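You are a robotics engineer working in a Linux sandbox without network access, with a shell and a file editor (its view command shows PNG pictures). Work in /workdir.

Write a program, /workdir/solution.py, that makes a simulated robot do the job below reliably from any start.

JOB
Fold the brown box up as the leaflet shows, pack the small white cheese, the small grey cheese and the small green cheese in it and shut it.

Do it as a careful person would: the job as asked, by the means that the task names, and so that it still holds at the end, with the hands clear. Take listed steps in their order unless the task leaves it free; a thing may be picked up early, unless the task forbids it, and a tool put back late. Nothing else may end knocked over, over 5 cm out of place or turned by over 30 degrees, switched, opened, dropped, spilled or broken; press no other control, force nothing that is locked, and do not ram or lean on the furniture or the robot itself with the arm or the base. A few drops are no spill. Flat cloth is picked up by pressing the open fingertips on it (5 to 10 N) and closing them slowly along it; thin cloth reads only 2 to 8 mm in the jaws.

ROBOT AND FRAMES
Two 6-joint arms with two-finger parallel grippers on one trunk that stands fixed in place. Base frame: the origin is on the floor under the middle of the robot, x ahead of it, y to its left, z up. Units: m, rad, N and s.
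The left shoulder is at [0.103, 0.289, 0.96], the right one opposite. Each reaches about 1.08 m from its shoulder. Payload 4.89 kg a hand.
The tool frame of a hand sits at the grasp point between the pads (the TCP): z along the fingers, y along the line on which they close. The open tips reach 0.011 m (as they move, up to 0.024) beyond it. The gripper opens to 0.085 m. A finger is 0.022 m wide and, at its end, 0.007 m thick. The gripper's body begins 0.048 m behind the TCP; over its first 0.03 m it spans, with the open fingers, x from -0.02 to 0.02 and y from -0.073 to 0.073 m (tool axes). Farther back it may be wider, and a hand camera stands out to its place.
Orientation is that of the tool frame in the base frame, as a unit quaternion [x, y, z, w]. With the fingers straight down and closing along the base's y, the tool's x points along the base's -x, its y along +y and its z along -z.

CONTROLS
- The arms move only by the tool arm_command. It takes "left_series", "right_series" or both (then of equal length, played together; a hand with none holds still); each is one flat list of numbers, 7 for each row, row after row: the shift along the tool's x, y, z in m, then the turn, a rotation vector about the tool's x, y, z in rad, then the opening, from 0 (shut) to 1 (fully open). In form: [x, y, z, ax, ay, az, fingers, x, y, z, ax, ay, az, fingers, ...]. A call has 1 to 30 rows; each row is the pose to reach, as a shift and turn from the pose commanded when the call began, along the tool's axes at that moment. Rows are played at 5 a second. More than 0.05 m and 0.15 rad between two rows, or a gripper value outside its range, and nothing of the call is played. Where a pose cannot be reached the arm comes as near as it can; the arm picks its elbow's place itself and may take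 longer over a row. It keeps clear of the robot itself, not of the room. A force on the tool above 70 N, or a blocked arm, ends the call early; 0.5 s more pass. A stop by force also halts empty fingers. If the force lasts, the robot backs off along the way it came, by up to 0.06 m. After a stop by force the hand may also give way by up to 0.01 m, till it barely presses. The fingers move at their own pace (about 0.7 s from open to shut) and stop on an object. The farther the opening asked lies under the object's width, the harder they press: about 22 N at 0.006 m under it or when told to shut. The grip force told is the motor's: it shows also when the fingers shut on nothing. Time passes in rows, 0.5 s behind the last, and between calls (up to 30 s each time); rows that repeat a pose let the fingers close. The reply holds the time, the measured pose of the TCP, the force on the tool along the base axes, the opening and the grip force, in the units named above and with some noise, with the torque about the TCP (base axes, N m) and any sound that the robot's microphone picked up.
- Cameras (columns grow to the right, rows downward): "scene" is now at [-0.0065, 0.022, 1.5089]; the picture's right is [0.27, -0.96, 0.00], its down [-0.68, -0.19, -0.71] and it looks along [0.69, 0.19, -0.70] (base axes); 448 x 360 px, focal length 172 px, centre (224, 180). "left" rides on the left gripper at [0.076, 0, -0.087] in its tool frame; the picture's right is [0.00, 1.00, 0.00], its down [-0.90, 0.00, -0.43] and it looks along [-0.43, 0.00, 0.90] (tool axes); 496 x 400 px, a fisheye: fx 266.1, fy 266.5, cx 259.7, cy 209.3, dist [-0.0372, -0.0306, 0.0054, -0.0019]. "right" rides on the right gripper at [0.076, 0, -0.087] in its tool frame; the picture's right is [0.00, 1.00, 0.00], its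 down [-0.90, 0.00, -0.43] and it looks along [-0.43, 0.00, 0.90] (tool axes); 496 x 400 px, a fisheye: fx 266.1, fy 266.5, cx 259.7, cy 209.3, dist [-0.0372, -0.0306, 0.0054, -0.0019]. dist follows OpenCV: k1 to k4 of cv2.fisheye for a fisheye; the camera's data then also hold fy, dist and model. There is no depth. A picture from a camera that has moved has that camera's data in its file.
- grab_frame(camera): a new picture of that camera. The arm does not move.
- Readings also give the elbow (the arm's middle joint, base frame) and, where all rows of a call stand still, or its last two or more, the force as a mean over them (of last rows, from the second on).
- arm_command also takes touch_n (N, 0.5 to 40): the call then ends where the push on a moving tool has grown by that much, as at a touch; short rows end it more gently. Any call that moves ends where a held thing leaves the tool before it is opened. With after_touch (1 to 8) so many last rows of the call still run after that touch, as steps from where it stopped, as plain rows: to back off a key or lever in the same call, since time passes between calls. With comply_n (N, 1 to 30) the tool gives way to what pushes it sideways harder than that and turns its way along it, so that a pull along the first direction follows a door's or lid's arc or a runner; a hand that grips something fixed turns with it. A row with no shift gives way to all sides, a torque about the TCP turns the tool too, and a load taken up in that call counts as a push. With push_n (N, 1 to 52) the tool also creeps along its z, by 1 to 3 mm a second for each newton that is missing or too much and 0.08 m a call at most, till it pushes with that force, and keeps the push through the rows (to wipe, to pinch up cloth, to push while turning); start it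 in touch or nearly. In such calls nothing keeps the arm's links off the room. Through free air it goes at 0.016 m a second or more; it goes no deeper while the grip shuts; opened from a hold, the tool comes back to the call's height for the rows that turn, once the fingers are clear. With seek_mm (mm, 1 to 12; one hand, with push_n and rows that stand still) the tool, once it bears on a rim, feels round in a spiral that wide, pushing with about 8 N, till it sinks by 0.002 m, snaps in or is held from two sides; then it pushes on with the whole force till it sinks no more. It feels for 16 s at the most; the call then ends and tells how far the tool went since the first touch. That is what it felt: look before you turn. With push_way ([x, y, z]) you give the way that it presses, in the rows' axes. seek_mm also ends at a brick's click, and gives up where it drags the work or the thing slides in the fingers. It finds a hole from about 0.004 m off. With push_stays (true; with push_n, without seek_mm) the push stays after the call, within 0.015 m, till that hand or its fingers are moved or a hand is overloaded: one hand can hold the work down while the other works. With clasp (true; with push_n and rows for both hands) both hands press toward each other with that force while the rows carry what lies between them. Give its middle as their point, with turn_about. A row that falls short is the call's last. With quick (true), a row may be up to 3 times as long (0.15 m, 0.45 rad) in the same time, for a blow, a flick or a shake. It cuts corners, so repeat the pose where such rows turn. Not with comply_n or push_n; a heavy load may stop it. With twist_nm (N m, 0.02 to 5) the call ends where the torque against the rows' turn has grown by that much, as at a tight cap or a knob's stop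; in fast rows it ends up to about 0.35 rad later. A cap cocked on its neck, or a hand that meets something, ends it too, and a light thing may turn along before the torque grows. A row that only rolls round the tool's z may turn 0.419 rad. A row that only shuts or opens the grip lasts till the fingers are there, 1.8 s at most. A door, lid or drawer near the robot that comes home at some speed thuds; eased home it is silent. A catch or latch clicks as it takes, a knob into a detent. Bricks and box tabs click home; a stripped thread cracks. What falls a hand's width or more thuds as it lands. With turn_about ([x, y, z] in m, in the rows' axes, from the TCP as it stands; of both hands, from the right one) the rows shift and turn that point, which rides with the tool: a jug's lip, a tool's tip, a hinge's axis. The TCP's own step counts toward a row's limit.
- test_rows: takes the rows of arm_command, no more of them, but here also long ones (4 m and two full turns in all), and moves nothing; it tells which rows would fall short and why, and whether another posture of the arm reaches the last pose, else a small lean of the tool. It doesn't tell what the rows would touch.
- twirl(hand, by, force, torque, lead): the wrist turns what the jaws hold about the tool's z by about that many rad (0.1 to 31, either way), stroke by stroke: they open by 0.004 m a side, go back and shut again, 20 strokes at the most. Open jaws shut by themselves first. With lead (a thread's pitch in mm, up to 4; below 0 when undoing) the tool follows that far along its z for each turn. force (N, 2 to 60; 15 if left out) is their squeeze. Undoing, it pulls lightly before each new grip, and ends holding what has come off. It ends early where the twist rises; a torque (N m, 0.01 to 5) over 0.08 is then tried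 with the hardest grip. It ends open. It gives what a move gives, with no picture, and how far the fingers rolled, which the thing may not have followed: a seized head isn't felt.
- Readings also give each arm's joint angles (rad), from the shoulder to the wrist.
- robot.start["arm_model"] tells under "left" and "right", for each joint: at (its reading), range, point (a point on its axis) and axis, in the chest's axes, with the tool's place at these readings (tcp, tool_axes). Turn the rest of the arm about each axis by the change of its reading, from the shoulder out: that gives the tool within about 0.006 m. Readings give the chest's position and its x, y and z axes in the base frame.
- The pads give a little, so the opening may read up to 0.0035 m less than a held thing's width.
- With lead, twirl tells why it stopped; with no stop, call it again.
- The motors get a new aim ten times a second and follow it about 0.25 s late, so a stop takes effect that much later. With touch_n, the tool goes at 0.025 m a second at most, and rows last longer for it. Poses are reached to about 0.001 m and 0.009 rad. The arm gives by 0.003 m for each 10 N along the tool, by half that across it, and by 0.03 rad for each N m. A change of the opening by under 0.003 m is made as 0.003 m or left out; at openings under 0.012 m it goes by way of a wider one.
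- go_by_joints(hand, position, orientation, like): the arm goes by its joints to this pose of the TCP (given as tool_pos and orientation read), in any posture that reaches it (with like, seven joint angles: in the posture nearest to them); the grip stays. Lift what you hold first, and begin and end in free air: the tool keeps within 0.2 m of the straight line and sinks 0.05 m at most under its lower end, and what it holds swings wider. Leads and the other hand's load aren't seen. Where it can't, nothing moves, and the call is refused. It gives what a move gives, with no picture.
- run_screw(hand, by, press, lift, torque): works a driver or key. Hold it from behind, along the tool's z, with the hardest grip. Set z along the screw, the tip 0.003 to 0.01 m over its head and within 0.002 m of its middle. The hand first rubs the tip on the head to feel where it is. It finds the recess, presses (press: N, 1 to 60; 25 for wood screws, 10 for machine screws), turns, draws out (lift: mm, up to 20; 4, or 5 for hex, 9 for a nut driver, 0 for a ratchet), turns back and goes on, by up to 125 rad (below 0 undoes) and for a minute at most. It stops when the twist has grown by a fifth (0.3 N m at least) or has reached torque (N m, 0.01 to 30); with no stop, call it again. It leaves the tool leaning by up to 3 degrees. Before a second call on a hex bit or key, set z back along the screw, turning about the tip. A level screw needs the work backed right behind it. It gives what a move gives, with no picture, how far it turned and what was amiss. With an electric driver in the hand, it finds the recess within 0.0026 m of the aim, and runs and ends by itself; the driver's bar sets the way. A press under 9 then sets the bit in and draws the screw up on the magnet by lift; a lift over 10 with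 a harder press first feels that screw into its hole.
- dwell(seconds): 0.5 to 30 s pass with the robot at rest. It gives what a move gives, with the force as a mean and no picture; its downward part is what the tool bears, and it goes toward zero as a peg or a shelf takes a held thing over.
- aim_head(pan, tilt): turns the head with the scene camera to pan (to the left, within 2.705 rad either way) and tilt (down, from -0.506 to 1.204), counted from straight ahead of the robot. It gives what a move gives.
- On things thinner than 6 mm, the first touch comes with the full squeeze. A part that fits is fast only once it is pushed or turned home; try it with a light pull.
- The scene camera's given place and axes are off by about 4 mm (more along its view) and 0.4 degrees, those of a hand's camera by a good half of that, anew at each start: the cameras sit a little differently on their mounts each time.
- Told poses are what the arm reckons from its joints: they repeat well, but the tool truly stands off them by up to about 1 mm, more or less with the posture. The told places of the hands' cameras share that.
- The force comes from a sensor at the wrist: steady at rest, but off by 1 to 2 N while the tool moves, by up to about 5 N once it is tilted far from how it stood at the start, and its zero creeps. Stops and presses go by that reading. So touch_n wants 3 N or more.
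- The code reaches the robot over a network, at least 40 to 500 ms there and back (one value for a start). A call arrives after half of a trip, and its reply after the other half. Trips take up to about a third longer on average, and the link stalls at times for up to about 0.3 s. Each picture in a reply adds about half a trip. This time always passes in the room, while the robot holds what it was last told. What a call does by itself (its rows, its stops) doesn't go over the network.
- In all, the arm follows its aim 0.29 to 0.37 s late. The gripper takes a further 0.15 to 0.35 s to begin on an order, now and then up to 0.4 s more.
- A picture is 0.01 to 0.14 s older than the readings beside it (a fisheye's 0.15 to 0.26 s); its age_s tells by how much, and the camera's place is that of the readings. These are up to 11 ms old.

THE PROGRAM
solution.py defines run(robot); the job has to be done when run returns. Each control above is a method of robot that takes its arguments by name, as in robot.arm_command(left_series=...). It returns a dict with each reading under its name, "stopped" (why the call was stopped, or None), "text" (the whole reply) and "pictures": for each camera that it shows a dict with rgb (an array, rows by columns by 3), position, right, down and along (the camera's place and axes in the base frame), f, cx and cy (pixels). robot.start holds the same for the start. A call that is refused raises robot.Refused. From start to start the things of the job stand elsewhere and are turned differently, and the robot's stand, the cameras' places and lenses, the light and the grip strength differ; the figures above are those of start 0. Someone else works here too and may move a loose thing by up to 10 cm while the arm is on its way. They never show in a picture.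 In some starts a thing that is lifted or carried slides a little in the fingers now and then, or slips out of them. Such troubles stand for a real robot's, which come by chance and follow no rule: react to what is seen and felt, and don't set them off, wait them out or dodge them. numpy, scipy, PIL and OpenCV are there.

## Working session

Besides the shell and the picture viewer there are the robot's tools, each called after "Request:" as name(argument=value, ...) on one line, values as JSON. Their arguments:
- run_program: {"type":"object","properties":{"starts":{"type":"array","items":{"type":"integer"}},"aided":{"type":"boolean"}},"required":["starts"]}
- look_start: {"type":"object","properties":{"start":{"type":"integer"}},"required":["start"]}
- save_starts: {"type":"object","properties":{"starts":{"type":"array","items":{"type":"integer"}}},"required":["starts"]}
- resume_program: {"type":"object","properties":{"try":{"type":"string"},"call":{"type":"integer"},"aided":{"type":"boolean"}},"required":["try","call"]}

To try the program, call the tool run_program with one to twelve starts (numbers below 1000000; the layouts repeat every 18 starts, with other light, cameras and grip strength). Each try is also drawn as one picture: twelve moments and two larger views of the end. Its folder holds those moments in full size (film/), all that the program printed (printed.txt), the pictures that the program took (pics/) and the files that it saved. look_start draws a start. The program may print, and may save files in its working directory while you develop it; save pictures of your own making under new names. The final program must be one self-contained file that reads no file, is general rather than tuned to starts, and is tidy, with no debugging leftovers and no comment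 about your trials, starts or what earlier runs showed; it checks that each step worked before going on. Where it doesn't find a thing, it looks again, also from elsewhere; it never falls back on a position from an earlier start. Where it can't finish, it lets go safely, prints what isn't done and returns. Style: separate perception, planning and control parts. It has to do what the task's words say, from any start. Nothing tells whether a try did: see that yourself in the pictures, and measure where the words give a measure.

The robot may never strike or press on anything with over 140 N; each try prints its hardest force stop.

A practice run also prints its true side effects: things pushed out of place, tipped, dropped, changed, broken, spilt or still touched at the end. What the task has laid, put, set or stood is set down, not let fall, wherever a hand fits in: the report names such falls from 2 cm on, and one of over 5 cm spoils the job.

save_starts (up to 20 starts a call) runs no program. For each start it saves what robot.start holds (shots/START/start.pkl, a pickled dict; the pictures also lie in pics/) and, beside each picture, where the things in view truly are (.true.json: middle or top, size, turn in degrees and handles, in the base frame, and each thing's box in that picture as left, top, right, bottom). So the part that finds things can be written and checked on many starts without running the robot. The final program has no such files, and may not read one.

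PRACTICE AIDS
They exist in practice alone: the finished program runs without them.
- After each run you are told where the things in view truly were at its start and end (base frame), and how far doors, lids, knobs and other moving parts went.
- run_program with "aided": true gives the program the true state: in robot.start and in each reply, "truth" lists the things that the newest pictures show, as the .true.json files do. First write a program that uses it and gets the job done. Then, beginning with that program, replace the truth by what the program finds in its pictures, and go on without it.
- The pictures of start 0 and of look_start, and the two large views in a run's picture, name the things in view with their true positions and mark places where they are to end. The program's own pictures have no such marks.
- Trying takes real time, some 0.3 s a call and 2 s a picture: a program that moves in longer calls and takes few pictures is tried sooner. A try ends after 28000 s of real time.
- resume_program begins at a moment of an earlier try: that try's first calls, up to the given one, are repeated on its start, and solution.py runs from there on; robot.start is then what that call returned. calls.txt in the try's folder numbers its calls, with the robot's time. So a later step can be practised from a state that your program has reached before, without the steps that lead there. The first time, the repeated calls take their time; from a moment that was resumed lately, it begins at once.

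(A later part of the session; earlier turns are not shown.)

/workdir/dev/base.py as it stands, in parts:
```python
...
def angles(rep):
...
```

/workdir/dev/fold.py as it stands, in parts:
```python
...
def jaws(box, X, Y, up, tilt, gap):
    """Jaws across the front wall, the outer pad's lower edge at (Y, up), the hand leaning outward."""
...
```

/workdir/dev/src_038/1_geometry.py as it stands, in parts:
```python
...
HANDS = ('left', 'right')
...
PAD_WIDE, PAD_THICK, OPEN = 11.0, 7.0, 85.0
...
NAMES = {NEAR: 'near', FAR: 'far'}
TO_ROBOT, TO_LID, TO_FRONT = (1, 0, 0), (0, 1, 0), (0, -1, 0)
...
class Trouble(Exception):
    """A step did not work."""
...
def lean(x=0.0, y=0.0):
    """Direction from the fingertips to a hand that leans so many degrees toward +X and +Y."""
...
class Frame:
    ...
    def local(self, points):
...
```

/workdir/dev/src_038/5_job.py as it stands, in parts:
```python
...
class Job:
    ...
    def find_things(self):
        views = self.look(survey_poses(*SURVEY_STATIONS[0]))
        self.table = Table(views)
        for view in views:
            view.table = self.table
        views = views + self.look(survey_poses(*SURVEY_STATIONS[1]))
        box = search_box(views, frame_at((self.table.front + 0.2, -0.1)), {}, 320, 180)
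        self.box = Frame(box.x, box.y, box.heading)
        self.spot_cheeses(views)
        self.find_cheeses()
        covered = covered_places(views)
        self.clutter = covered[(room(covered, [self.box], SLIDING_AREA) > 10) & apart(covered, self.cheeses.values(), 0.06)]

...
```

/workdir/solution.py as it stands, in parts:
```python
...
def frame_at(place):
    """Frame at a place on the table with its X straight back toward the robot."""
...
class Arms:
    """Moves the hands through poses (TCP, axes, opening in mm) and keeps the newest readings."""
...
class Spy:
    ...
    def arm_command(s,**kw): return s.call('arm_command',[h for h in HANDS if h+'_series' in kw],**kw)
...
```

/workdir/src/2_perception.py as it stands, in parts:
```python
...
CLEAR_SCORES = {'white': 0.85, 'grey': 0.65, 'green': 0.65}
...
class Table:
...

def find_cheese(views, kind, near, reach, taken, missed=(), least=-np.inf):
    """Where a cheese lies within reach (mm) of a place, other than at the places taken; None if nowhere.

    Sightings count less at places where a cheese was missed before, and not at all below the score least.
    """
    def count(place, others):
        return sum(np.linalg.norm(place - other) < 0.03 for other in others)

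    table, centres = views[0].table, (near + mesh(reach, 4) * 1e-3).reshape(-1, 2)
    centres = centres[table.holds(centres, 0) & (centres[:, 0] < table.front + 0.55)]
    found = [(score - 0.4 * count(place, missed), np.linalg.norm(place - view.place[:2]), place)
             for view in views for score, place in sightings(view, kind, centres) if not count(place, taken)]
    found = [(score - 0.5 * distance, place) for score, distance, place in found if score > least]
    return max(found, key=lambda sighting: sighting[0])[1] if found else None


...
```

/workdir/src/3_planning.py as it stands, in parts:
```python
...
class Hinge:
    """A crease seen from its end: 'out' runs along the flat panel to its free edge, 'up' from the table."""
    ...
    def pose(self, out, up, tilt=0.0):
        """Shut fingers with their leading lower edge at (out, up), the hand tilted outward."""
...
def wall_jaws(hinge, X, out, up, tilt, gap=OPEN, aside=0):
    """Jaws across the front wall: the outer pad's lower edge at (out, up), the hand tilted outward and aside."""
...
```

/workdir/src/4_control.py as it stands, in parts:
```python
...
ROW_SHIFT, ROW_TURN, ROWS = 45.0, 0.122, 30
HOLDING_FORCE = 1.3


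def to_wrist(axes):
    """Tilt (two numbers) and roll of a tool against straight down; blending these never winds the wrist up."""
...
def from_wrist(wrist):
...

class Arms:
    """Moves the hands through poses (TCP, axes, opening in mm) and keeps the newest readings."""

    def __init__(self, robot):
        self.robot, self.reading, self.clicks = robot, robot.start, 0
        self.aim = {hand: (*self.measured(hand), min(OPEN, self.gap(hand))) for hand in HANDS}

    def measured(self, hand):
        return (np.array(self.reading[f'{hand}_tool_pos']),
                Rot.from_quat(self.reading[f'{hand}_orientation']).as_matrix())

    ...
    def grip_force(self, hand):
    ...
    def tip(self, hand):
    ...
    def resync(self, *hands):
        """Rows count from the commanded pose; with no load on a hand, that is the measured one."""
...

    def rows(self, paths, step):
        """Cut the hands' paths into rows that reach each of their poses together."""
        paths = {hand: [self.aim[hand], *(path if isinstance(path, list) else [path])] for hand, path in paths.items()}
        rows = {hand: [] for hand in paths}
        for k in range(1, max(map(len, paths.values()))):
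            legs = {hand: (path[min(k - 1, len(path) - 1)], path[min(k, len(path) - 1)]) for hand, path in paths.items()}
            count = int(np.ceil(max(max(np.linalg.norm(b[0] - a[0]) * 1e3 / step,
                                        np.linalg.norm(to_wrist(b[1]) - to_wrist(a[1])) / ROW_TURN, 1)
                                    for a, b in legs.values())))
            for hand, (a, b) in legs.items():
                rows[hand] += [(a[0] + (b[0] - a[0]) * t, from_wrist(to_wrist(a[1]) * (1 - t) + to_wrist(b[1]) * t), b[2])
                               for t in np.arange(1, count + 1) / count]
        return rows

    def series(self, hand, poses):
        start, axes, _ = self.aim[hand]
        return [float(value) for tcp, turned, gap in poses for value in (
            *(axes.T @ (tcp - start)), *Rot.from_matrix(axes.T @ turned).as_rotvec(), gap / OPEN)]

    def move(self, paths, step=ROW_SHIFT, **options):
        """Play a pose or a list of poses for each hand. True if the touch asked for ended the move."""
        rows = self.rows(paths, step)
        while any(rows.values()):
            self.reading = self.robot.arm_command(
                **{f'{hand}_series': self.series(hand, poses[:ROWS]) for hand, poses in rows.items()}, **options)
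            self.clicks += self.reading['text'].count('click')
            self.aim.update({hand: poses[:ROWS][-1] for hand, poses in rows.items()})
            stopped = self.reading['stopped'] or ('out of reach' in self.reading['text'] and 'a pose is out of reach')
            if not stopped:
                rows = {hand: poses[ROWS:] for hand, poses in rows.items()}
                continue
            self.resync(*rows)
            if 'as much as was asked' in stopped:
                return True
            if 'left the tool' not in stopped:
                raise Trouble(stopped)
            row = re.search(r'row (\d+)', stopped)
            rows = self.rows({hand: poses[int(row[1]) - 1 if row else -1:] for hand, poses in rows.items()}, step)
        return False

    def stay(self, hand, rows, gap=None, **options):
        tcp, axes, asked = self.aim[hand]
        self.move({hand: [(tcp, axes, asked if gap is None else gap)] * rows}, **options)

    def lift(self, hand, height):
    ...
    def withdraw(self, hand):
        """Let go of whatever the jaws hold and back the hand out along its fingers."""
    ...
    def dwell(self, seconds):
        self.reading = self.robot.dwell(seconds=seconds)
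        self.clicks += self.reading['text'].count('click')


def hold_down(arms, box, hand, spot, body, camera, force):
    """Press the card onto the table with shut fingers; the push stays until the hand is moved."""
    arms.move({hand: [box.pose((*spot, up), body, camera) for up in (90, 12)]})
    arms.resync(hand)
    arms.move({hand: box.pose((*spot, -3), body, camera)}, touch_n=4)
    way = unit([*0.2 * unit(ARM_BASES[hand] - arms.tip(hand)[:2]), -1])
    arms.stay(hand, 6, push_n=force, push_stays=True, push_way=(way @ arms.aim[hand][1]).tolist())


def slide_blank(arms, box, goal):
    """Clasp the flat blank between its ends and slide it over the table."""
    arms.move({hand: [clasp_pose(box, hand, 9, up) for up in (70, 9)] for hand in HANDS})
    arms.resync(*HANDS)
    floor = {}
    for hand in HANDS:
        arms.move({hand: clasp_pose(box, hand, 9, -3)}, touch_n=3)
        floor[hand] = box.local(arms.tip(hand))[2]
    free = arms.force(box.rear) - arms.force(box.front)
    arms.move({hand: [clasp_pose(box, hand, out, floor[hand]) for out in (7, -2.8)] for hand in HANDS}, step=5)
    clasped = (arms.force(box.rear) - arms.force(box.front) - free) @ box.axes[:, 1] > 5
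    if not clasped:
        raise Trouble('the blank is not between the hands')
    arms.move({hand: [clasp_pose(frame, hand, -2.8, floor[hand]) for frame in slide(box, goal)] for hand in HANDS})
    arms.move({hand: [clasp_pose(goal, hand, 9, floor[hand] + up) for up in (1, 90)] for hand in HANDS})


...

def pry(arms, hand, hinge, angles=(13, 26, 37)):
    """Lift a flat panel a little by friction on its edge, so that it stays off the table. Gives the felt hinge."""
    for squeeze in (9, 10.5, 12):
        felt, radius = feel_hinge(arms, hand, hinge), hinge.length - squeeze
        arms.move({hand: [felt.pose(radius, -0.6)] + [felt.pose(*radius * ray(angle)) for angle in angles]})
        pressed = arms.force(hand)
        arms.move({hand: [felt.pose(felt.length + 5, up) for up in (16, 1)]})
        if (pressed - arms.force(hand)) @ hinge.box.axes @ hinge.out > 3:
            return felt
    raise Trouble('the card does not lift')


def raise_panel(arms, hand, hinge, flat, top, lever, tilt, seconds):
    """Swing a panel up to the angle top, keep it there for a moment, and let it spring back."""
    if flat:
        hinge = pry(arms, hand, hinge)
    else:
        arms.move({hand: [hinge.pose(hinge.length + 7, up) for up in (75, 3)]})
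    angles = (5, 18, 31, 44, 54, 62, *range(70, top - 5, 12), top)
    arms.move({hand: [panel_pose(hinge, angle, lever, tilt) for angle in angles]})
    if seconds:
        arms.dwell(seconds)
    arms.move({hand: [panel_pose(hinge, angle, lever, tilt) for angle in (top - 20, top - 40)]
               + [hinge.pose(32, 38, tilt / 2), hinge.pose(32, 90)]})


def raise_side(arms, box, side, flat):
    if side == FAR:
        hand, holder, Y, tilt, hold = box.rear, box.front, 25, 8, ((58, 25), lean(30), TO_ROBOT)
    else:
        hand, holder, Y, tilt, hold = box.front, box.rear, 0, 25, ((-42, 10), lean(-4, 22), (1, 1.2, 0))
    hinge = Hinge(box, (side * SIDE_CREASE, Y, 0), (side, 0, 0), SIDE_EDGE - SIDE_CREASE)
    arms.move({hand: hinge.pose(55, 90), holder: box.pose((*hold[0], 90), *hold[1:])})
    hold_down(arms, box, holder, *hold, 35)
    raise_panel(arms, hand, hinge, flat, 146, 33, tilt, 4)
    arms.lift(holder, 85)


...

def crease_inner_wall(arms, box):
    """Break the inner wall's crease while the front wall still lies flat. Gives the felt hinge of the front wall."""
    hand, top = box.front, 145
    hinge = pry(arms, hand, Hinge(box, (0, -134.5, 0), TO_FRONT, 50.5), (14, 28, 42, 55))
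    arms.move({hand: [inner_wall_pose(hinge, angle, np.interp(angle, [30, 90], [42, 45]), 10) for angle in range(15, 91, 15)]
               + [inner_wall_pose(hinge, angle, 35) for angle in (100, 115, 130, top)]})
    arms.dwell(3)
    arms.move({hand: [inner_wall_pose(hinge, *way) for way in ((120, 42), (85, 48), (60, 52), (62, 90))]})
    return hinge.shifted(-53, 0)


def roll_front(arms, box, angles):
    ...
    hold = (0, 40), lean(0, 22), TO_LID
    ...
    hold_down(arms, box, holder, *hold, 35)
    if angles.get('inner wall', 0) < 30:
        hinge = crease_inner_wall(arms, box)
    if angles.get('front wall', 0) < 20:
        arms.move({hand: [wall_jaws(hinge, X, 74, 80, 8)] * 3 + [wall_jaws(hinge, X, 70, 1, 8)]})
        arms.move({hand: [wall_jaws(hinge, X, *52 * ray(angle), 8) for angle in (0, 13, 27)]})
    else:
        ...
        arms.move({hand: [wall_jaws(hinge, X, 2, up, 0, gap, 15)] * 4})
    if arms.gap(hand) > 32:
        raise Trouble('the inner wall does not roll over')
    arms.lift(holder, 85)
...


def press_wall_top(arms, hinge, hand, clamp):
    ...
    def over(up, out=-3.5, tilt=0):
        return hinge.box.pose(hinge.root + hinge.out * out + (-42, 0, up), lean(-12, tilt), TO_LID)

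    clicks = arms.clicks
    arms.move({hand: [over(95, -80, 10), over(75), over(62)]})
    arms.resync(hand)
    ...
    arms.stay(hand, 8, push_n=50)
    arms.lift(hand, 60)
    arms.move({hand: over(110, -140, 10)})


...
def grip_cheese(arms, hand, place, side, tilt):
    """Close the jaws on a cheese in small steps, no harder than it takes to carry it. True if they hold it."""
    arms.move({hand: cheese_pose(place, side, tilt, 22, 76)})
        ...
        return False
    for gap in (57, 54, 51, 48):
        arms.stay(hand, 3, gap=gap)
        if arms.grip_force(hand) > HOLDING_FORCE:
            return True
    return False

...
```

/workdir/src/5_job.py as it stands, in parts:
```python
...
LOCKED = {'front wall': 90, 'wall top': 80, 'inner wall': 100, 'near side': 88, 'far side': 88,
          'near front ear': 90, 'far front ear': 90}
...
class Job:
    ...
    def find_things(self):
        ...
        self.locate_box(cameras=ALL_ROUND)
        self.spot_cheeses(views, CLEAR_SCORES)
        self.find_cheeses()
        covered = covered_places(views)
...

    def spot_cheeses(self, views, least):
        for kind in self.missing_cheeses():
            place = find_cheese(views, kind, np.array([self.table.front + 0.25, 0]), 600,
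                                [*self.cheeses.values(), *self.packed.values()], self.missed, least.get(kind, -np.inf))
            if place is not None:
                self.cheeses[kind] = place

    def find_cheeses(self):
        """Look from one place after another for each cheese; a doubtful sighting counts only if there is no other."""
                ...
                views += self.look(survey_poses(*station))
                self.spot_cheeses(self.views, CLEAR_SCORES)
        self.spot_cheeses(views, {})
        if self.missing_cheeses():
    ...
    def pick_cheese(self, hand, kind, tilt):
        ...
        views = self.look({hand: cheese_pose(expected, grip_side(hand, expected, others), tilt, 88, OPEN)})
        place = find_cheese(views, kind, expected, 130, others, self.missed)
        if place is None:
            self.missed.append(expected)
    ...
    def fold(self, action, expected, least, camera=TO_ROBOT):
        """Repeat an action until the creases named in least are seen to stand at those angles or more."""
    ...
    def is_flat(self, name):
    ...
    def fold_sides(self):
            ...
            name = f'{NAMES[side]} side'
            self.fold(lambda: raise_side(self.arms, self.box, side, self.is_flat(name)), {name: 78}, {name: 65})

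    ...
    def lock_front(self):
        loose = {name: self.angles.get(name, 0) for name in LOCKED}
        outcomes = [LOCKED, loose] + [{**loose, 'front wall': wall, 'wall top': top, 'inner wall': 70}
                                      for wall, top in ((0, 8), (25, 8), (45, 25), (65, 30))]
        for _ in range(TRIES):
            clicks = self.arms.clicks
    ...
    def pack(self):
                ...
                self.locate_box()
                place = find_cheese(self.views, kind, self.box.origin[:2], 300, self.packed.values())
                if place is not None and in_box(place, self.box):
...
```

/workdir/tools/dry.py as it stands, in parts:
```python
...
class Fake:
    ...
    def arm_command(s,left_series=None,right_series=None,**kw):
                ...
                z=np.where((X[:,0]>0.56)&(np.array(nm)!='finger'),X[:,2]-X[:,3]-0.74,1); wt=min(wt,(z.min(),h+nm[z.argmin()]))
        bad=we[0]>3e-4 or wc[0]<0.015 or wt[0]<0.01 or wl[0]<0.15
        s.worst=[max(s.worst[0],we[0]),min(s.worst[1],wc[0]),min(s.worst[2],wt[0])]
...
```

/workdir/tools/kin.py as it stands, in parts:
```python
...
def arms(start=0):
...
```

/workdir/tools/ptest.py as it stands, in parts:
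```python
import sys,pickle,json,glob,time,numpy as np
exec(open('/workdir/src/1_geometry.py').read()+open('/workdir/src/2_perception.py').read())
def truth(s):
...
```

```bash
cd /workdir; cp -r src dev/src_040; python3 - <<'E'
import re
def sub(f,a,b):
    s=open(f).read(); assert s.count(a)==1,(f,a,s.count(a)); open(f,'w').write(s.replace(a,b))
P,L,C,J='src/2_perception.py','src/3_planning.py','src/4_control.py','src/5_job.py'
sub(P,'''def find_cheese(views, kind, near, reach, taken, missed=(), least=-np.inf):
    """Where a cheese lies within reach (mm) of a place, other than at the places taken; None if nowhere.

    Sightings count less at places where a cheese was missed before, and not at all below the score least.
    """''','''def find_cheese(views, kind, near, reach, taken, missed=(), doubtful=False):
    """Where a cheese lies within reach (mm) of a place, other than at the places taken; None if nowhere.

    Sightings count less at places where a cheese was missed before. Unclear ones count only with doubtful.
    """''')
sub(P,'''    found = [(score - 0.5 * distance, place) for score, distance, place in found if score > least]
''','''    found = [(score - 0.5 * distance, place) for score, distance, place in found
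             if doubtful or score > CLEAR_SCORES[kind]]
''')
sub(J,'''        self.spot_cheeses(views, CLEAR_SCORES)
        self.find_cheeses()''','''        self.spot_cheeses(views)
        self.find_cheeses()''')
sub(J,'''    def spot_cheeses(self, views, least):''','''    def spot_cheeses(self, views, doubtful=False):''')
sub(J,'''self.missed, least.get(kind, -np.inf))''','''self.missed, doubtful)''')
sub(J,'''                self.spot_cheeses(self.views, CLEAR_SCORES)
        self.spot_cheeses(views, {})''','''                self.spot_cheeses(self.views)
        self.spot_cheeses(views, doubtful=True)''')
sub(J,'''        place = find_cheese(views, kind, expected, 130, others, self.missed)
''','''        place = find_cheese(views, kind, expected, 130, others)
''')
sub(J,'''self.box.origin[:2], 300, self.packed.values())''','''self.box.origin[:2], 80, self.packed.values())''')
sub(J,'''                    break
                if place is not None:
                    self.cheeses[kind] = place
''','''                    break
''')
sub(J,'''        for hand in HANDS:
            try:
                self.arms.withdraw(hand)''','''        for hand in HANDS + HANDS[:1]:
            try:
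                self.arms.withdraw(hand)''')
sub(J,'''        outcomes = [LOCKED, loose] + [{**loose, 'front wall': wall, 'wall top': top, 'inner wall': 70}
                                      for wall, top in ((0, 8), (25, 8), (45, 25), (65, 30))]''',
'''        outcomes = [LOCKED, loose] + [
            {**loose, 'front wall': wall, 'wall top': top, 'inner wall': inner}
            for wall, top, inner in ((0, 0, 30), (0, 5, 70), (25, 8, 70), (48, 8, 70), (50, 40, 70), (65, 30, 70))]''')
sub(C,'''    for gap in (57, 54, 51, 48):
        arms.stay(hand, 3, gap=gap)
        if arms.grip_force(hand) > HOLDING_FORCE:
            return True''','''    arms.stay(hand, 3, gap=58)
    for gap in (51, 50, 49, 48):
        arms.stay(hand, 3, gap=gap + 3.5)
        arms.stay(hand, 3, gap=gap)
        if arms.grip_force(hand) > 1.5 * HOLDING_FORCE:
            return True''')
sub(C,'''Close the jaws on a cheese in small steps, no harder than it takes to carry it. True if they hold it.''',
'''Close the jaws on a cheese a little further each time, just enough to carry it. True if they hold it.''')
sub(C,'''def raise_panel(arms, hand, hinge, flat, top, lever, tilt, seconds):
    """Swing a panel up to the angle top, keep it there for a moment, and let it spring back."""
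    if flat:
        hinge = pry(arms, hand, hinge)
    else:
        arms.move({hand: [hinge.pose(hinge.length + 7, up) for up in (75, 3)]})
''','''def get_behind(arms, hand, hinge, flat, angles=(13, 26, 37)):
    """Bring the fingers down at a panel's free edge, which is off the table afterwards. Gives the hinge."""
    if flat:
        return pry(arms, hand, hinge, angles)
    arms.move({hand: [hinge.pose(hinge.length + 7, up) for up in (75, 3)]})
    return hinge


def raise_panel(arms, hand, hinge, flat, top, lever, tilt, seconds):
    """Swing a panel up to the angle top, keep it there for a moment, and let it spring back."""
    hinge = get_behind(arms, hand, hinge, flat)
''')
sub(C,'def pry(arms, hand, hinge, angles=(13, 26, 37)):','def pry(arms, hand, hinge, angles):')
sub(C,'def crease_inner_wall(arms, box):','def crease_inner_wall(arms, box, flat):')
sub(C,'hinge = pry(arms, hand, Hinge(box, (0, -134.5, 0), TO_FRONT, 50.5), (14, 28, 42, 55))','hinge = get_behind(arms, hand, Hinge(box, (0, -134.5, 0), TO_FRONT, 50.5), flat, (14, 28, 42, 55))')
sub(C,'''    if angles.get('inner wall', 0) < 30:
        hinge = crease_inner_wall(arms, box)
    if angles.get('front wall', 0) < 20:
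        arms.move({hand: [wall_jaws(hinge, X, 74, 80, 8)] * 3 + [wall_jaws(hinge, X, 70, 1, 8)]})
''','''    if angles.get('inner wall', 0) < 50:
        hinge = crease_inner_wall(arms, box, not angles.get('inner wall'))
    if angles.get('front wall', 0) < 20:
        arms.move({hand: [wall_jaws(hinge, 0, 92, 80, 8)] * 3 + [wall_jaws(hinge, *way, 8) for way in (
            (0, 90, 28), (0, 72, 14), (X, 71, 10), (X, 70, 1))]})
''')
sub(C,'''    if arms.gap(hand) > 32:
''','''    if arms.gap(hand) > 32 or arms.grip_force(hand) < HOLDING_FORCE or box.local(arms.tip(hand))[2] > 48:
''')
sub(C,'raise_panel(arms, hand, hinge, flat, 146, 33, tilt, 4)','raise_panel(arms, hand, hinge, flat, 160, 33, tilt, 4)')
E
python3 tools/dry.py 8,0 1 5; python3 tools/build.py dev 4 040_start33 2
```

```text
resume /workdir/runs/040_start33 call 72
1384 lines   right white [0.88 0.2 ]->[ 0.7  -0.46] tilt 31
   right grey [1.   0.02]->[ 0.96 -0.2 ] tilt 35
   left green [0.99 0.12]->[ 0.85 -0.22] tilt 28
#149 press_wall_top:940 ik 0.1l clear 40 w2/w3 table 88 Rpalm limit 0.13 l2
start 8 calls 154 time 278 worst [ 0.1 27.4 38.5] 
   left white [0.68 0.22]->[0.68 0.28] tilt 12
   left grey [0.8  0.31]->[0.81 0.33] tilt 12
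start 0 calls 141 time 245 worst [ 0.1 23.7 54.3] 
```

Request:
resume_program(try="040_start33", call=72, aided=true)

```text
start 33: the program ran to its end; ended at 265 s after 82 calls; force stops 0; side effects: none; picture: runs/041_start33/film.png
truly, at the start (base frame, m): brown box middle [0.804, -0.12, 0.741], turned -177.0 degrees; small white cheese middle [0.674, 0.124, 0.749], turned 28.0 degrees; brown box inside top [0.804, -0.122, 0.743], turned -177.0 degrees; small grey cheese middle [0.87, 0.156, 0.749], turned -146.0 degrees; small green cheese middle [0.993, 0.048, 0.749], turned 13.0 degrees; brown box right lid wing middle [0.714, -0.336, 0.741], turned to 0.0 degrees (shut 90.0, open 0.0); brown box lid middle [0.814, -0.327, 0.741], turned to 0.0 degrees (shut 90.0, open 0.0); brown box right back ear middle [0.698, -0.232, 0.741], turned to 0.0 degrees (shut 90.0, open 0.0); brown box lid flap middle [0.819, -0.424, 0.741], turned to 0.0 degrees (shut 90.0, open 0.0); brown box back wall middle [0.809, -0.227, 0.741], turned to -0.0 degrees (shut 90.0, open 0.0); brown box left lid wing middle [0.915, -0.325, 0.741], turned to 0.0 degrees (shut 90.0, open 0.0); brown box right side middle [0.693, -0.126, 0.741], turned to 0.0 degrees (shut 90.0, open 0.0); brown box left back ear middle [0.92, -0.22, 0.741], turned to 0.0 degrees (shut 90.0, open 0.0); box leaflet middle [1.038, -0.352, 0.873], turned -96.0 degrees; brown box right front ear middle [0.688, -0.019, 0.741], turned to -0.0 degrees (shut 90.0, open 0.0); brown box left side middle [0.915, -0.115, 0.741], turned to 0.0 degrees (shut 90.0, open 0.0)
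truly, at the end (base frame, m): brown box middle [0.74, -0.104, 0.742], turned 180.0 degrees; small white cheese middle [0.729, 0.17, 0.749], turned 29.0 degrees; brown box inside top [0.74, -0.105, 0.743], turned 180.0 degrees; small grey cheese middle [0.87, 0.156, 0.749], turned -146.0 degrees; small green cheese middle [0.909, 0.25, 0.749], turned 24.0 degrees; brown box wall top middle [0.74, -0.025, 0.79], turned to 91.5 degrees (shut 90.0, open 0.0); brown box front wall middle [0.74, -0.022, 0.766], turned to 89.4 degrees (shut 90.0, open 0.0); brown box inner wall middle [0.74, -0.029, 0.766], turned to 87.6 degrees (shut 90.0, open 0.0); brown box right front ear middle [0.683, -0.025, 0.766], turned to 89.6 degrees (shut 90.0, open 0.0); brown box lid middle [0.74, -0.311, 0.741], turned to 0.0 degrees (shut 90.0, open 0.0); brown box right back ear middle [0.648, -0.209, 0.766], turned to -11.4 degrees (shut 90.0, open 0.0); brown box right lid wing middle [0.639, -0.314, 0.742], turned to 0.0 degrees (shut 90.0, open 0.0); brown box back wall middle [0.74, -0.21, 0.742], turned to -0.1 degrees (shut 90.0, open 0.0); brown box right side middle [0.654, -0.103, 0.766], turned to 89.6 degrees (shut 90.0, open 0.0); brown box left back ear middle [0.831, -0.209, 0.766], turned to -9.7 degrees (shut 90.0, open 0.0); brown box lid flap middle [0.74, -0.407, 0.741], turned to -0.0 degrees (shut 90.0, open 0.0)
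truly, parts that move: brown box right lid wing turns from 90 (shut) to 0 (open) degrees: 0 at the start, 0 to 0 on the way, 0 at the end; brown box lid turns from 90 (shut) to 0 (open) degrees: 0 at the start, -0.4 to 0 on the way, 0 at the end; brown box right back ear turns from 90 (shut) to 0 (open) degrees: 0 at the start, -27.9 to 0.2 on the way, -11.4 at the end; brown box lid flap turns from 90 (shut) to 0 (open) degrees: 0 at the start, 0 to 0 on the way, -0 at the end; brown box back wall turns from 90 (shut) to 0 (open) degrees: -0 at the start, -1.2 to 0.4 on the way, -0.1 at the end; brown box left lid wing turns from 90 (shut) to 0 (open) degrees: 0 at the start, 0 to 0 on the way, 0 at the end; brown box right side turns from 90 (shut) to 0 (open) degrees: 0 at the start, 0 to 146.7 on the way, 89.6 at the end; brown box left back ear turns from 90 (shut) to 0 (open) degrees: 0 at the start, -26.4 to 0.1 on the way, -9.7 at the end
done Rs=90 Rfe=90 Lfe=90 Rbe=-11 Lbe=-10 fw=89 wt=92 iw=88
```

```bash
cd /workdir; grep -E 'raise_panel|fold_ears:8[78]|roll_front|press_wall|crease_inner|>>|!!|SEEN' runs/041_start33/log.txt | cut -c1-190
```

```text
#83 129.1 raise_panel:852 |R(-71.3 25.6 18.8) F(-8 -1 14) g0/32.7 | Ls=142 Lfe=-13 Lbe=-13 B(2.9 0.3) 0.1
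#84 133.6 raise_panel:854 seconds=4 | Ls=146 Lfe=-26 Lbe=-26 B(2.9 0.3) 0.1
#85 135.5 raise_panel:855 |R(-130.4 26.0 88.3) F(-0 1 -1) g0/35.1 | Ls=83 Lfe=-10 Lbe=-10 B(2.9 0.3) 0.1
  SEEN {'far side': 80} true Lfe=-10 Lbe=-10
#100 158.8 raise_panel:852 |L(71.7 0.5 15.6) F(11 -5 17) g0/33.0 | Rs=143 Ls=83 Rfe=-16 Lfe=-10 Rbe=-16 Lbe=-10 B(-0.6 0.1) 0.6
#101 163.4 raise_panel:854 seconds=4 | Rs=147 Ls=83 Rfe=-28 Lfe=-10 Rbe=-28 Lbe=-10 B(-0.6 0.3) 0.6
#102 165.3 raise_panel:855 |L(134.6 0.2 89.4) F(-1 0 0) g0/33.9 | Rs=84 Ls=83 Rfe=-11 Lfe=-10 Rbe=-11 Lbe=-10 B(-0.6 0.3) 0.6
  SEEN {'near side': 85} true Rs=84 Rfe=-11 Lfe=-10 Rbe=-11
#107 173.1 fold_ears:875 |L(128.7 -116.3 91.4) F(-1 0 -0) g0/25.0 |R(0.1 37.2 99.9) F(0 1 -1) g0/34.2 | Rs=84 Ls=83 Rfe=-11 Lfe=-10 Rbe=-11 Lbe=-10 B(0.1 -0.4) 0.5
#111 181.3 fold_ears:881 |L(57.0 -54.1 16.5) F(-1 -1 0) g0/25.1 | Rs=82 Ls=83 Rfe=147 Lfe=-10 Rbe=-11 Lbe=-10 B(0.1 -0.2) 0.5
#112 184.9 fold_ears:882 seconds=3 | Rs=82 Ls=83 Rfe=147 Lfe=-10 Rbe=-11 Lbe=-10 B(0.1 -0.2) 0.5
#113 186.8 fold_ears:883 |L(68.3 -112.9 74.0) F(-0 -0 -0) g0/25.4 | Rs=80 Ls=83 Rfe=84 Lfe=-10 Rbe=-11 Lbe=-10 B(0.1 -0.2) 0.5
#114 191.3 fold_ears:881 |L(-57.1 -52.9 16.8) F(0 -1 -0) g0/24.5 | Rs=80 Ls=81 Rfe=84 Lfe=148 Rbe=-11 Lbe=-10 B(0.1 -0.2) 0.5
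#115 194.9 fold_ears:882 seconds=3 | Rs=80 Ls=80 Rfe=84 Lfe=148 Rbe=-11 Lbe=-10 B(0.1 -0.2) 0.5
#116 196.8 fold_ears:883 |L(-69.0 -112.3 74.8) F(-0 -1 0) g0/25.3 | Rs=80 Ls=79 Rfe=84 Lfe=84 Rbe=-11 Lbe=-10 B(0.1 0.0) 0.5
#117 197.9 fold_ears:884 |R(2.0 38.5 72.3) F(0 1 -1) g0/34.8 | Rs=80 Ls=79 Rfe=83 Lfe=84 Rbe=-11 Lbe=-10 B(1.1 0.8) 0.5
  SEEN {'near front ear': 85} true Rs=80 Rfe=83 Lfe=84 Rbe=-11
  SEEN {'far front ear': 85} true Rs=80 Rfe=83 Lfe=84 Rbe=-11
#121 206.7 roll_front:903 |L(-1.5 -197.9 100.1) F(-1 -0 1) g0/35.3 |R(-0.1 40.0 100.5) F(-0 1 -1) g0/31.3 | Rs=80 Ls=79 Rfe=83 Lfe=84 Rbe=-11 Lbe=-10 B(-0.1 -0.3) 0.5
#131 222.4 crease_inner_wall:891 |L(-0.3 -115.6 25.4) F(-0 -4 2) g0/34.5 | Rs=80 Ls=79 Rfe=83 Lfe=84 Rbe=-11 Lbe=-10 fw=5 wt=13 iw=126 B(-0.6 2.3) 0.5
#132 225.9 crease_inner_wall:893 seconds=3 | Rs=80 Ls=79 Rfe=83 Lfe=84 Rbe=-11 Lbe=-10 fw=5 wt=12 iw=128 B(-0.6 2.3) 0.5
#133 227.4 crease_inner_wall:894 |L(-0.1 -186.2 81.7) F(-0 0 -1) g0/34.8 | Rs=80 Ls=79 Rfe=83 Lfe=84 Rbe=-11 Lbe=-10 wt=3 iw=72 B(-0.6 2.3) 0.5
#134 229.9 roll_front:908 |L(40.6 -107.0 6.8) F(-1 -1 0) g85/0.0 | Rs=80 Ls=79 Rfe=83 Lfe=84 Rbe=-11 Lbe=-10 wt=3 iw=72 B(-0.6 2.3) 0.5
#135 231.2 roll_front:910 |L(40.2 -86.9 30.5) F(-1 -11 2) g86/0.5 | Rs=80 Ls=79 Rfe=83 Lfe=84 Rbe=-11 Lbe=-10 fw=24 wt=5 iw=83 B(-0.6 2.3) 0.5
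#136 233.1 roll_front:913 |L(40.0 -43.2 68.0) F(-0 -3 2) g85/0.0 | Rs=80 Ls=79 Rfe=89 Lfe=89 Rbe=-11 Lbe=-10 fw=87 wt=3 iw=72 B(-0.6 2.5) 0.5
#137 235.4 roll_front:914 |L(40.5 -65.9 60.2) F(0 -2 0) g38/1.1 | Rs=80 Ls=79 Rfe=89 Lfe=89 Rbe=-11 Lbe=-10 fw=87 wt=3 iw=72 B(-0.6 2.5) 0.5
#138 237.9 roll_front:915 |L(39.4 -65.0 51.7) F(2 4 33) g29/22.2 | Rs=80 Ls=80 Rfe=90 Lfe=90 Rbe=-11 Lbe=-10 fw=90 wt=4 iw=102 B(-0.6 2.5) 0.5
#139 240.0 roll_front:918 |L(39.5 -66.8 46.2) F(4 1 32) g26/17.9 | Rs=82 Ls=82 Rfe=90 Lfe=90 Rbe=-11 Lbe=-10 fw=90 wt=10 iw=109 B(-0.6 2.3) 0.5
#140 242.1 roll_front:918 |L(39.2 -68.9 43.0) F(1 7 31) g23/33.9 | Rs=84 Ls=84 Rfe=90 Lfe=90 Rbe=-11 Lbe=-10 fw=90 wt=14 iw=117 B(-0.6 2.3) 0.5
#141 243.6 roll_front:918 |L(39.3 -70.1 39.6) F(0 11 29) g21/34.3 | Rs=85 Ls=85 Rfe=90 Lfe=90 Rbe=-11 Lbe=-10 fw=90 wt=21 iw=120 B(-0.6 2.3) 0.5
#142 245.2 roll_front:921 |R(2.4 41.5 73.1) F(0 0 -1) g0/31.5 | Rs=86 Ls=86 Rfe=90 Lfe=90 Rbe=-11 Lbe=-10 fw=90 wt=34 iw=123 B(-0.5 2.1) 0.5
#143 247.1 press_wall_top:932 |R(-41.9 -76.5 61.3) F(-1 -1 -1) g0/31.7 | Rs=87 Ls=87 Rfe=90 Lfe=90 Rbe=-11 Lbe=-10 fw=90 wt=53 iw=122 B(-0.5 1.9) 0.5
#144 248.4 press_wall_top:934 touch_n=5 |R(-42.0 -76.5 55.2) F(0 0 1) g0/31.1 | Rs=88 Ls=88 Rfe=90 Lfe=90 Rbe=-11 Lbe=-10 fw=90 wt=56 iw=120 B(-0.5 1.7) 0.5
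#145 250.3 press_wall_top:937 push_n=25 |R(-41.8 -76.4 53.9) F(-1 2 25) g0/33.3 | Rs=88 Ls=88 Rfe=90 Lfe=90 Rbe=-11 Lbe=-10 fw=90 wt=61 iw=119 B(-0.5 1.7) 0.5
#146 252.2 press_wall_top:937 push_n=40 |R(-42.0 -75.7 51.0) F(-4 3 39) g0/32.8 | Rs=89 Ls=89 Rfe=90 Lfe=90 Rbe=-11 Lbe=-10 fw=90 wt=88 iw=93 B(-0.5 1.5) 0.5
    >> heard: click, click
#147 253.9 press_wall_top:938 |L(40.1 -75.4 29.5) F(-0 -1 0) g30/0.2 | Rs=89 Ls=89 Rfe=90 Lfe=90 Rbe=-11 Lbe=-10 fw=90 wt=90 iw=90 B(-0.5 1.5) 0.5
#148 256.2 press_wall_top:939 push_n=50 |R(-41.7 -77.0 50.4) F(-3 1 50) g0/32.6 | Rs=90 Ls=90 Rfe=90 Lfe=90 Rbe=-11 Lbe=-10 fw=90 wt=93 iw=88 B(-0.3 1.5) 0.5
#149 257.3 press_wall_top:940 |R(-36.9 -76.6 82.4) F(-0 0 -1) g0/31.7 | Rs=90 Ls=90 Rfe=90 Lfe=90 Rbe=-11 Lbe=-10 fw=89 wt=92 iw=88 B(2.9 1.5) 0.5
#150 258.8 press_wall_top:941 |R(-41.5 60.4 109.9) F(-1 -1 -0) g0/32.1 | Rs=90 Ls=90 Rfe=90 Lfe=90 Rbe=-11 Lbe=-10 fw=89 wt=92 iw=88 B(2.9 1.5) 0.5
#151 259.9 roll_front:923 |L(39.0 -76.0 113.8) F(-1 0 0) g30/0.2 | Rs=90 Ls=90 Rfe=90 Lfe=90 Rbe=-11 Lbe=-10 fw=89 wt=92 iw=88 B(2.9 1.5) 0.5
  SEEN {'front wall': 90, 'wall top': 80, 'inner wall': 100, 'near side': 88, 'far side': 88, 'near front ear': 90, 'far front ear': 90} true Rs=90 Rfe=90 Lfe=90 Rbe=-11 Lbe=-10 fw=89 wt=92 
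!! done Rs=90 Rfe=90 Lfe=90 Rbe=-11 Lbe=-10 fw=89 wt=92 iw=88
```

```bash
cd /workdir; python3 - <<'E'
def sub(f,a,b):
    s=open(f).read(); assert s.count(a)==1,(f,a,s.count(a)); open(f,'w').write(s.replace(a,b))
P,L,C,J='src/2_perception.py','src/3_planning.py','src/4_control.py','src/5_job.py'
sub(C,'flat, 160, 33','flat, 159, 33')
sub(J,'''            self.fold(lambda: raise_side(self.arms, self.box, side, self.is_flat(name)), {name: 78}, {name: 65})''',
'''            ears = {f'{NAMES[side]} {end} ear': -9 for end in ('front', 'back')}
            self.fold(lambda: raise_side(self.arms, self.box, side, self.is_flat(name)), {name: 82, **ears}, {name: 70})''')
sub(C,"lean(-12, tilt), TO_LID)","lean(-9, tilt), TO_LID)")
sub(C,'''    arms.move({hand: [over(95, -80, 10), over(75), over(62)]})''','''    arms.move({hand: [over(95, -80, 10), over(72), over(62)]})''')
sub(C,'''    arms.lift(hand, 60)
    arms.move({hand: over(110, -140, 10)})''','''    arms.resync(hand)
    arms.move({hand: [over(72), over(95, -80, 10), over(110, -140, 10)]})''')
E
sed -i 's/wl\[0\]<0.15/wl[0]<LIM/; s/^def seg/import os; LIM=float(os.environ.get("LIM",0.15))\ndef seg/' tools/dry.py; LIM=0.4 python3 tools/dry.py 8,7 1 2>&1 | cut -c1-150
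```

```text
#17 pick_cheese:1148 ik 0.1r clear 279 finger/w2 table 132 Rcam limit 0.39 r2
#20 grip_cheese:1014 ik 0.0r clear 294 finger/w2 table 47 Rcam limit 0.39 r2
#21 grip_cheese:1016 ik 0.0r clear 294 finger/w2 table 47 Rcam limit 0.39 r2
#22 grip_cheese:1018 ik 0.0r clear 294 finger/w2 table 47 Rcam limit 0.39 r2
#23 grip_cheese:1019 ik 0.0r clear 294 finger/w2 table 47 Rcam limit 0.39 r2
   right white [0.88 0.2 ]->[ 0.7  -0.46] tilt 31
#48 pick_cheese:1148 ik 0.1r clear 366 elbow/elbow table 124 Rcam limit 0.37 r2
#50 grip_cheese:1013 ik 0.0r clear 424 upper/elbow table 58 Rcam limit 0.38 r2
#51 grip_cheese:1014 ik 0.0r clear 425 upper/elbow table 40 Rcam limit 0.36 r2
#52 grip_cheese:1016 ik 0.0r clear 425 upper/elbow table 40 Rcam limit 0.36 r2
#53 grip_cheese:1018 ik 0.0r clear 425 upper/elbow table 40 Rcam limit 0.36 r2
#54 grip_cheese:1019 ik 0.0r clear 425 upper/elbow table 40 Rcam limit 0.36 r2
#55 carry_cheese:1038 ik 0.1r clear 425 upper/elbow table 64 Rcam limit 0.38 r2
   right grey [1.   0.02]->[ 0.96 -0.2 ] tilt 35
   left green [0.99 0.12]->[ 0.85 -0.22] tilt 28
#73 raise_side:865 ik 0.1l clear 49 elbow/w3 table 139 Lcam limit 0.22 l2
#77 feel_hinge:818 ik 0.0l clear 62 elbow/w3 table 59 Rpalm limit 0.26 l2
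#78 feel_hinge:820 ik 0.0l clear 60 elbow/w3 table 59 Rpalm limit 0.37 l2
#79 feel_hinge:822 ik 0.0l clear 62 elbow/w3 table 59 Rpalm limit 0.39 l2
#82 pry:834 ik 0.0l clear 64 elbow/w3 table 59 Rpalm limit 0.39 l2
#85 raise_panel:855 ik 0.0l clear 70 cam/palm table 59 Rpalm limit 0.38 l2
#144 press_wall_top:934 ik 0.0l clear 14 w2/w3 table 88 Rpalm limit 0.48 l2
#145 press_wall_top:937 ik 0.0l clear 14 w2/w3 table 88 Rpalm limit 0.48 l2
#146 press_wall_top:937 ik 0.0l clear 14 w2/w3 table 88 Rpalm limit 0.48 l2
#147 press_wall_top:938 ik 0.0r clear 14 w2/w3 table 88 Rpalm limit 1.16 r1
#148 press_wall_top:939 ik 0.0l clear 14 w2/w3 table 88 Rpalm limit 0.48 l2
start 8 calls 290 time 526 worst [ 0.1 14.4 38.5] {'find_things': 4, 'locate_box': 81, 'shift_cheese': 9, 'pick_cheese': 19, 'grip_cheese': 38, 'carry
   left grey [0.86 0.14]->[0.86 0.17] tilt 12
#32 slide_blank:801 ik 0.0l clear 202 finger/finger table 64 Lpalm limit 0.34 l2
#88 fold_ears:881 ik 0.1l clear 57 finger/palm table 66 Rpalm limit 0.34 l2
#117 press_wall_top:932 ik 0.1r clear 14 w3/w2 table 88 Lpalm limit 0.64 r2
#118 press_wall_top:934 ik 0.0r clear 10 w3/w2 table 88 Lpalm limit 0.66 r2
#119 press_wall_top:937 ik 0.0r clear 10 w3/w2 table 88 Lpalm limit 0.66 r2
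#120 press_wall_top:937 ik 0.0r clear 10 w3/w2 table 88 Lpalm limit 0.66 r2
#121 press_wall_top:938 ik 0.0l clear 10 w3/w2 table 88 Lpalm limit 1.12 l1
#122 press_wall_top:939 ik 0.0r clear 10 w3/w2 table 88 Lpalm limit 0.66 r2
#160 hold_down:792 ik 0.1l clear 114 finger/palm table 47 Lcam limit 0.38 l2
#161 hold_down:794 ik 0.0l clear 127 w2/finger table 39 Lcam limit 0.39 l2
#162 hold_down:796 ik 0.0l clear 127 w2/finger table 39 Lcam limit 0.39 l2
#172 raise_lid_edge:953 ik 0.0l clear 71 finger/palm table 82 Lcam limit 0.38 l2
#177 hold_down:792 ik 0.1l clear 153 finger/finger table 47 Lcam limit 0.38 l2
#178 hold_down:794 ik 0.0l clear 181 palm/finger table 39 Lcam limit 0.39 l2
#179 hold_down:796 ik 0.0l clear 181 palm/finger table 39 Lcam limit 0.39 l2
#188 raise_lid_edge:953 ik 0.0l clear 111 finger/finger table 82 Lcam limit 0.38 l2
start 7 calls 264 time 473 worst [ 0.1 10.5 39.3] {'find_things': 4, 'locate_box': 80, 'shift_cheese': 2, 'pick_cheese': 10, 'grip_cheese': 26, 'carry
```

```bash
cd /workdir; cat src/*.py > solution.py; cat >> solution.py <<'E'

def run(robot):
    arms=Arms(robot)
    def show(tag,r): print(tag,np.round(r['left_tool_pos'],4),r['stopped'],[l for l in r['text'].split('\n') if 'reach' in l or 'command' in l])
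    arms.move({'left':frame_at((0.93,0.42)).pose((0,0,120))})
    show('at',arms.reading)
    ser=[]
    for k in range(1,9): ser+=[-0.01*k,0,0,0,0,0,0]
    for k in range(1,4): ser+=[-0.08+0.02*k,0,0,0,0,0,0]
    show('far',robot.arm_command(left_series=ser))
    show('zero',robot.arm_command(left_series=[0,0,0,0,0,0,0]))
    show('back',robot.arm_command(left_series=[0.04,0,0,0,0,0,0]))
    show('far2',robot.arm_command(left_series=[-0.03,0,0,0,0,0,0, -0.046,0,0,0,0,0,0, -0.046,0,0.02,0,0,0,0, -0.046,0,0.04,0,0,0,0]))
    show('back',robot.arm_command(left_series=[0.04,0,0,0,0,0,0]))
E
```

```text
(no output)
```

Request:
run_program(starts=[8], aided=true)

```text
start 8: the program ran to its end; ended at 9 s after 6 calls; force stops 0; side effects: none; picture: runs/042_start8/film.png
truly, at the start (base frame, m): brown box middle [0.849, -0.238, 0.741], turned 13.0 degrees; small white cheese middle [0.877, 0.202, 0.749], turned -86.0 degrees; brown box inside top [0.849, -0.236, 0.743], turned 13.0 degrees; small grey cheese middle [0.998, 0.025, 0.749], turned 175.0 degrees; small green cheese middle [0.991, 0.115, 0.749], turned -33.0 degrees; brown box lid flap middle [0.779, 0.058, 0.741], turned to 0.0 degrees (shut 90.0, open 0.0); brown box left side middle [0.741, -0.263, 0.741], turned to 0.0 degrees (shut 90.0, open 0.0); brown box left back ear middle [0.717, -0.161, 0.741], turned to 0.0 degrees (shut 90.0, open 0.0); brown box left front ear middle [0.766, -0.368, 0.741], turned to -0.0 degrees (shut 90.0, open 0.0); brown box left lid wing middle [0.702, -0.056, 0.741], turned to 0.0 degrees (shut 90.0, open 0.0); brown box lid middle [0.801, -0.036, 0.741], turned to 0.0 degrees (shut 90.0, open 0.0); brown box back wall middle [0.825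, -0.134, 0.741], turned to -0.0 degrees (shut 90.0, open 0.0); brown box front wall middle [0.874, -0.341, 0.741], turned to -0.0 degrees (shut 90.0, open 0.0); brown box wall top middle [0.88, -0.368, 0.741], turned to -0.0 degrees (shut 90.0, open 0.0); brown box right lid wing middle [0.899, -0.01, 0.741], turned to 0.0 degrees (shut 90.0, open 0.0); brown box inner wall middle [0.886, -0.395, 0.741], turned to 0.0 degrees (shut 90.0, open 0.0)
truly, at the end (base frame, m): brown box middle [0.849, -0.238, 0.741], turned 13.0 degrees; small white cheese middle [0.877, 0.202, 0.749], turned -86.0 degrees; brown box inside top [0.849, -0.236, 0.743], turned 13.0 degrees; small grey cheese middle [0.998, 0.025, 0.749], turned 175.0 degrees; small green cheese middle [0.991, 0.115, 0.749], turned -33.0 degrees; brown box left side middle [0.741, -0.263, 0.741], turned to 0.0 degrees (shut 90.0, open 0.0); brown box left back ear middle [0.717, -0.161, 0.741], turned to 0.0 degrees (shut 90.0, open 0.0); brown box left front ear middle [0.766, -0.368, 0.741], turned to -0.0 degrees (shut 90.0, open 0.0); brown box left lid wing middle [0.702, -0.056, 0.741], turned to 0.0 degrees (shut 90.0, open 0.0); brown box back wall middle [0.825, -0.134, 0.741], turned to -0.0 degrees (shut 90.0, open 0.0); brown box front wall middle [0.874, -0.341, 0.741], turned to -0.0 degrees (shut 90.0, open 0.0); brown box wall top middle [0.88, -0.368, 0.741], turned to -0.0 degrees (shut 90.0, open 0.0); brown box lid middle [0.801, -0.036, 0.741], turned to 0.0 degrees (shut 90.0, open 0.0); brown box inner wall middle [0.886, -0.395, 0.741], turned to 0.0 degrees (shut 90.0, open 0.0); brown box lid flap middle [0.779, 0.058, 0.741], turned to 0.0 degrees (shut 90.0, open 0.0); brown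 box right side middle [0.957, -0.212, 0.741], turned to 0.0 degrees (shut 90.0, open 0.0)
truly, parts that move: brown box lid flap turns from 90 (shut) to 0 (open) degrees: 0 at the start, 0 to 0 on the way, 0 at the end; brown box left side turns from 90 (shut) to 0 (open) degrees: 0 at the start, 0 to 0 on the way, 0 at the end; brown box left back ear turns from 90 (shut) to 0 (open) degrees: 0 at the start, 0 to 0 on the way, 0 at the end; brown box left front ear turns from 90 (shut) to 0 (open) degrees: -0 at the start, -0 to -0 on the way, -0 at the end; brown box left lid wing turns from 90 (shut) to 0 (open) degrees: 0 at the start, 0 to 0 on the way, 0 at the end; brown box lid turns from 90 (shut) to 0 (open) degrees: 0 at the start, 0 to 0 on the way, 0 at the end; brown box back wall turns from 90 (shut) to 0 (open) degrees: -0 at the start, -0 to -0 on the way, -0 at the end; brown box front wall turns from 90 (shut) to 0 (open) degrees: -0 at the start, -0 to -0 on the way, -0 at the end
at [0.9297 0.4201 0.8838] None []
far [0.9701 0.4198 0.8833] None ['left hand out of reach, approached as far as the arm can: row 5 (row 5: joint 3 at its end (1 is at the shoulder); short by 0.01 m and 0.0 rad)']
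zero [0.9701 0.42   0.8836] None []
back [0.9304 0.4198 0.8838] None []
far2 [0.9714 0.4198 0.8839] None ['left hand out of reach, approached as far as the arm can: row 2 (row 2: joint 3 at its end (1 is at the shoulder); short by 0.005 m and 0.0 rad)']
back [0.931  0.4201 0.8839] None []
```

```bash
cd /workdir; python3 - <<'E'
def sub(f,a,b):
    s=open(f).read(); assert s.count(a)==1,(f,a,s.count(a)); open(f,'w').write(s.replace(a,b))
P,L,C,J='src/2_perception.py','src/3_planning.py','src/4_control.py','src/5_job.py'
s=open(C).read()
a=s.index('    def rows(self, paths, step):'); b=s.index('    def stay(self, hand, rows')
s=s[:a]+'''    def rows(self, paths, step):
        """Cut the hands' paths into rows that reach each of their poses together."""
        paths = {hand: [self.aim[hand], *(path if isinstance(path, list) else [path])] for hand, path in paths.items()}
        rows = {hand: [] for hand in paths}
        for k in range(1, max(map(len, paths.values()))):
            legs = {hand: (path[:k][-1], path[:k + 1][-1]) for hand, path in paths.items()}
            count = max(row_count(*leg, step) for leg in legs.values())
            for hand, leg in legs.items():
                rows[hand] += [blend(*leg, share) for share in np.arange(1, count + 1) / count]
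        return rows

    def series(self, hand, poses):
        start, axes, _ = self.aim[hand]
        return [float(value) for tcp, turned, gap in poses for value in (
            *(axes.T @ (tcp - start)), *Rot.from_matrix(axes.T @ turned).as_rotvec(), gap / OPEN)]

    def note(self, reading):
        self.reading = reading
        self.clicks += reading['text'].count('click')

    def move(self, paths, step=ROW_SHIFT, **options):
        """Play a pose or a list of poses for each hand. True if the touch asked for ended the move.

        The move goes on after a row that falls only a little short, and after a held thing has left the jaws.
        """
        rows = self.rows(paths, step)
        while any(rows.values()):
            self.note(self.robot.arm_command(
                **{f'{hand}_series': self.series(hand, poses[:ROWS]) for hand, poses in rows.items()}, **options))
            self.aim.update({hand: poses[:ROWS][-1] for hand, poses in rows.items()})
            stopped = self.reading['stopped'] or ''
            short = re.search(r'row (\\d+):.*short by ([\\d.]+) m', self.reading['text'])
            let_go = re.search(r'row (\\d+).*left the tool', stopped)
            if stopped or short:
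                self.resync(*rows)
            if 'as much as was asked' in stopped:
                return True
            if stopped and 'left the tool' not in stopped:
                raise Trouble(stopped)
            if short and float(short[2]) > SHORTFALL:
                raise Trouble('a pose is out of reach')
            played = int(short[1]) if short else int(let_go[1]) - 1 if let_go else ROWS
            rows = self.rows({hand: poses[played:] for hand, poses in rows.items()}, step)
        return False

'''+s[b:]
open(C,'w').write(s)
sub(C,'''        self.reading = self.robot.dwell(seconds=seconds)
        self.clicks += self.reading['text'].count('click')
''','''        self.note(self.robot.dwell(seconds=seconds))
''')
sub(C,'''

class Arms:''','''

def row_count(start, end, step):
    shift, turn = np.linalg.norm(end[0] - start[0]) * 1e3, np.linalg.norm(to_wrist(end[1]) - to_wrist(start[1]))
    return int(np.ceil(max(shift / step, turn / ROW_TURN, 1) - 1e-6))


def blend(start, end, share):
    wrist = to_wrist(start[1]) * (1 - share) + to_wrist(end[1]) * share
    return start[0] * (1 - share) + end[0] * share, from_wrist(wrist), end[2]


class Arms:''')
sub(C,'HOLDING_FORCE = 1.3\n','SHORTFALL = 0.012\nHOLDING_FORCE = 1.3\n')
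sub(C,"lean(-9, tilt), TO_LID)","lean(-11.5, tilt), TO_LID)")
E
grep -h 'left the tool' runs/0[34]*/log.txt | sed -E 's/[0-9]+/N/' | sort | uniq -c; grep -h '>>' runs/0[34]*/log.txt | grep -v 'left the tool' | sed -E 's/[0-9.]+/N/g' | sort | uniq -c | sort -rn | head -20
```

```text
     33     >> stopped in row N (left hand): the held thing left the tool; the commanded pose is now the measured one
      7     >> stopped in row N (right hand): the held thing left the tool; the commanded pose is now the measured one
     34     >> heard: click, click
      3     >> stopped in row N (right hand): the force on the tool passed its limit at N N (the readings are from after the stop); the commanded pose is now the measured one
      2     >> left hand out of reach, approached as far as the arm can: row N (row N: joint N at its end (N is at the shoulder); short by N m and N rad)
      1     >> right hand out of reach, approached as far as the arm can: row N (row N: the arm would meet the robot's body; short by N m and N rad)
      1     >> left hand out of reach, approached as far as the arm can: row N (row N: the arm would meet the other arm; short by N m and N rad)
```

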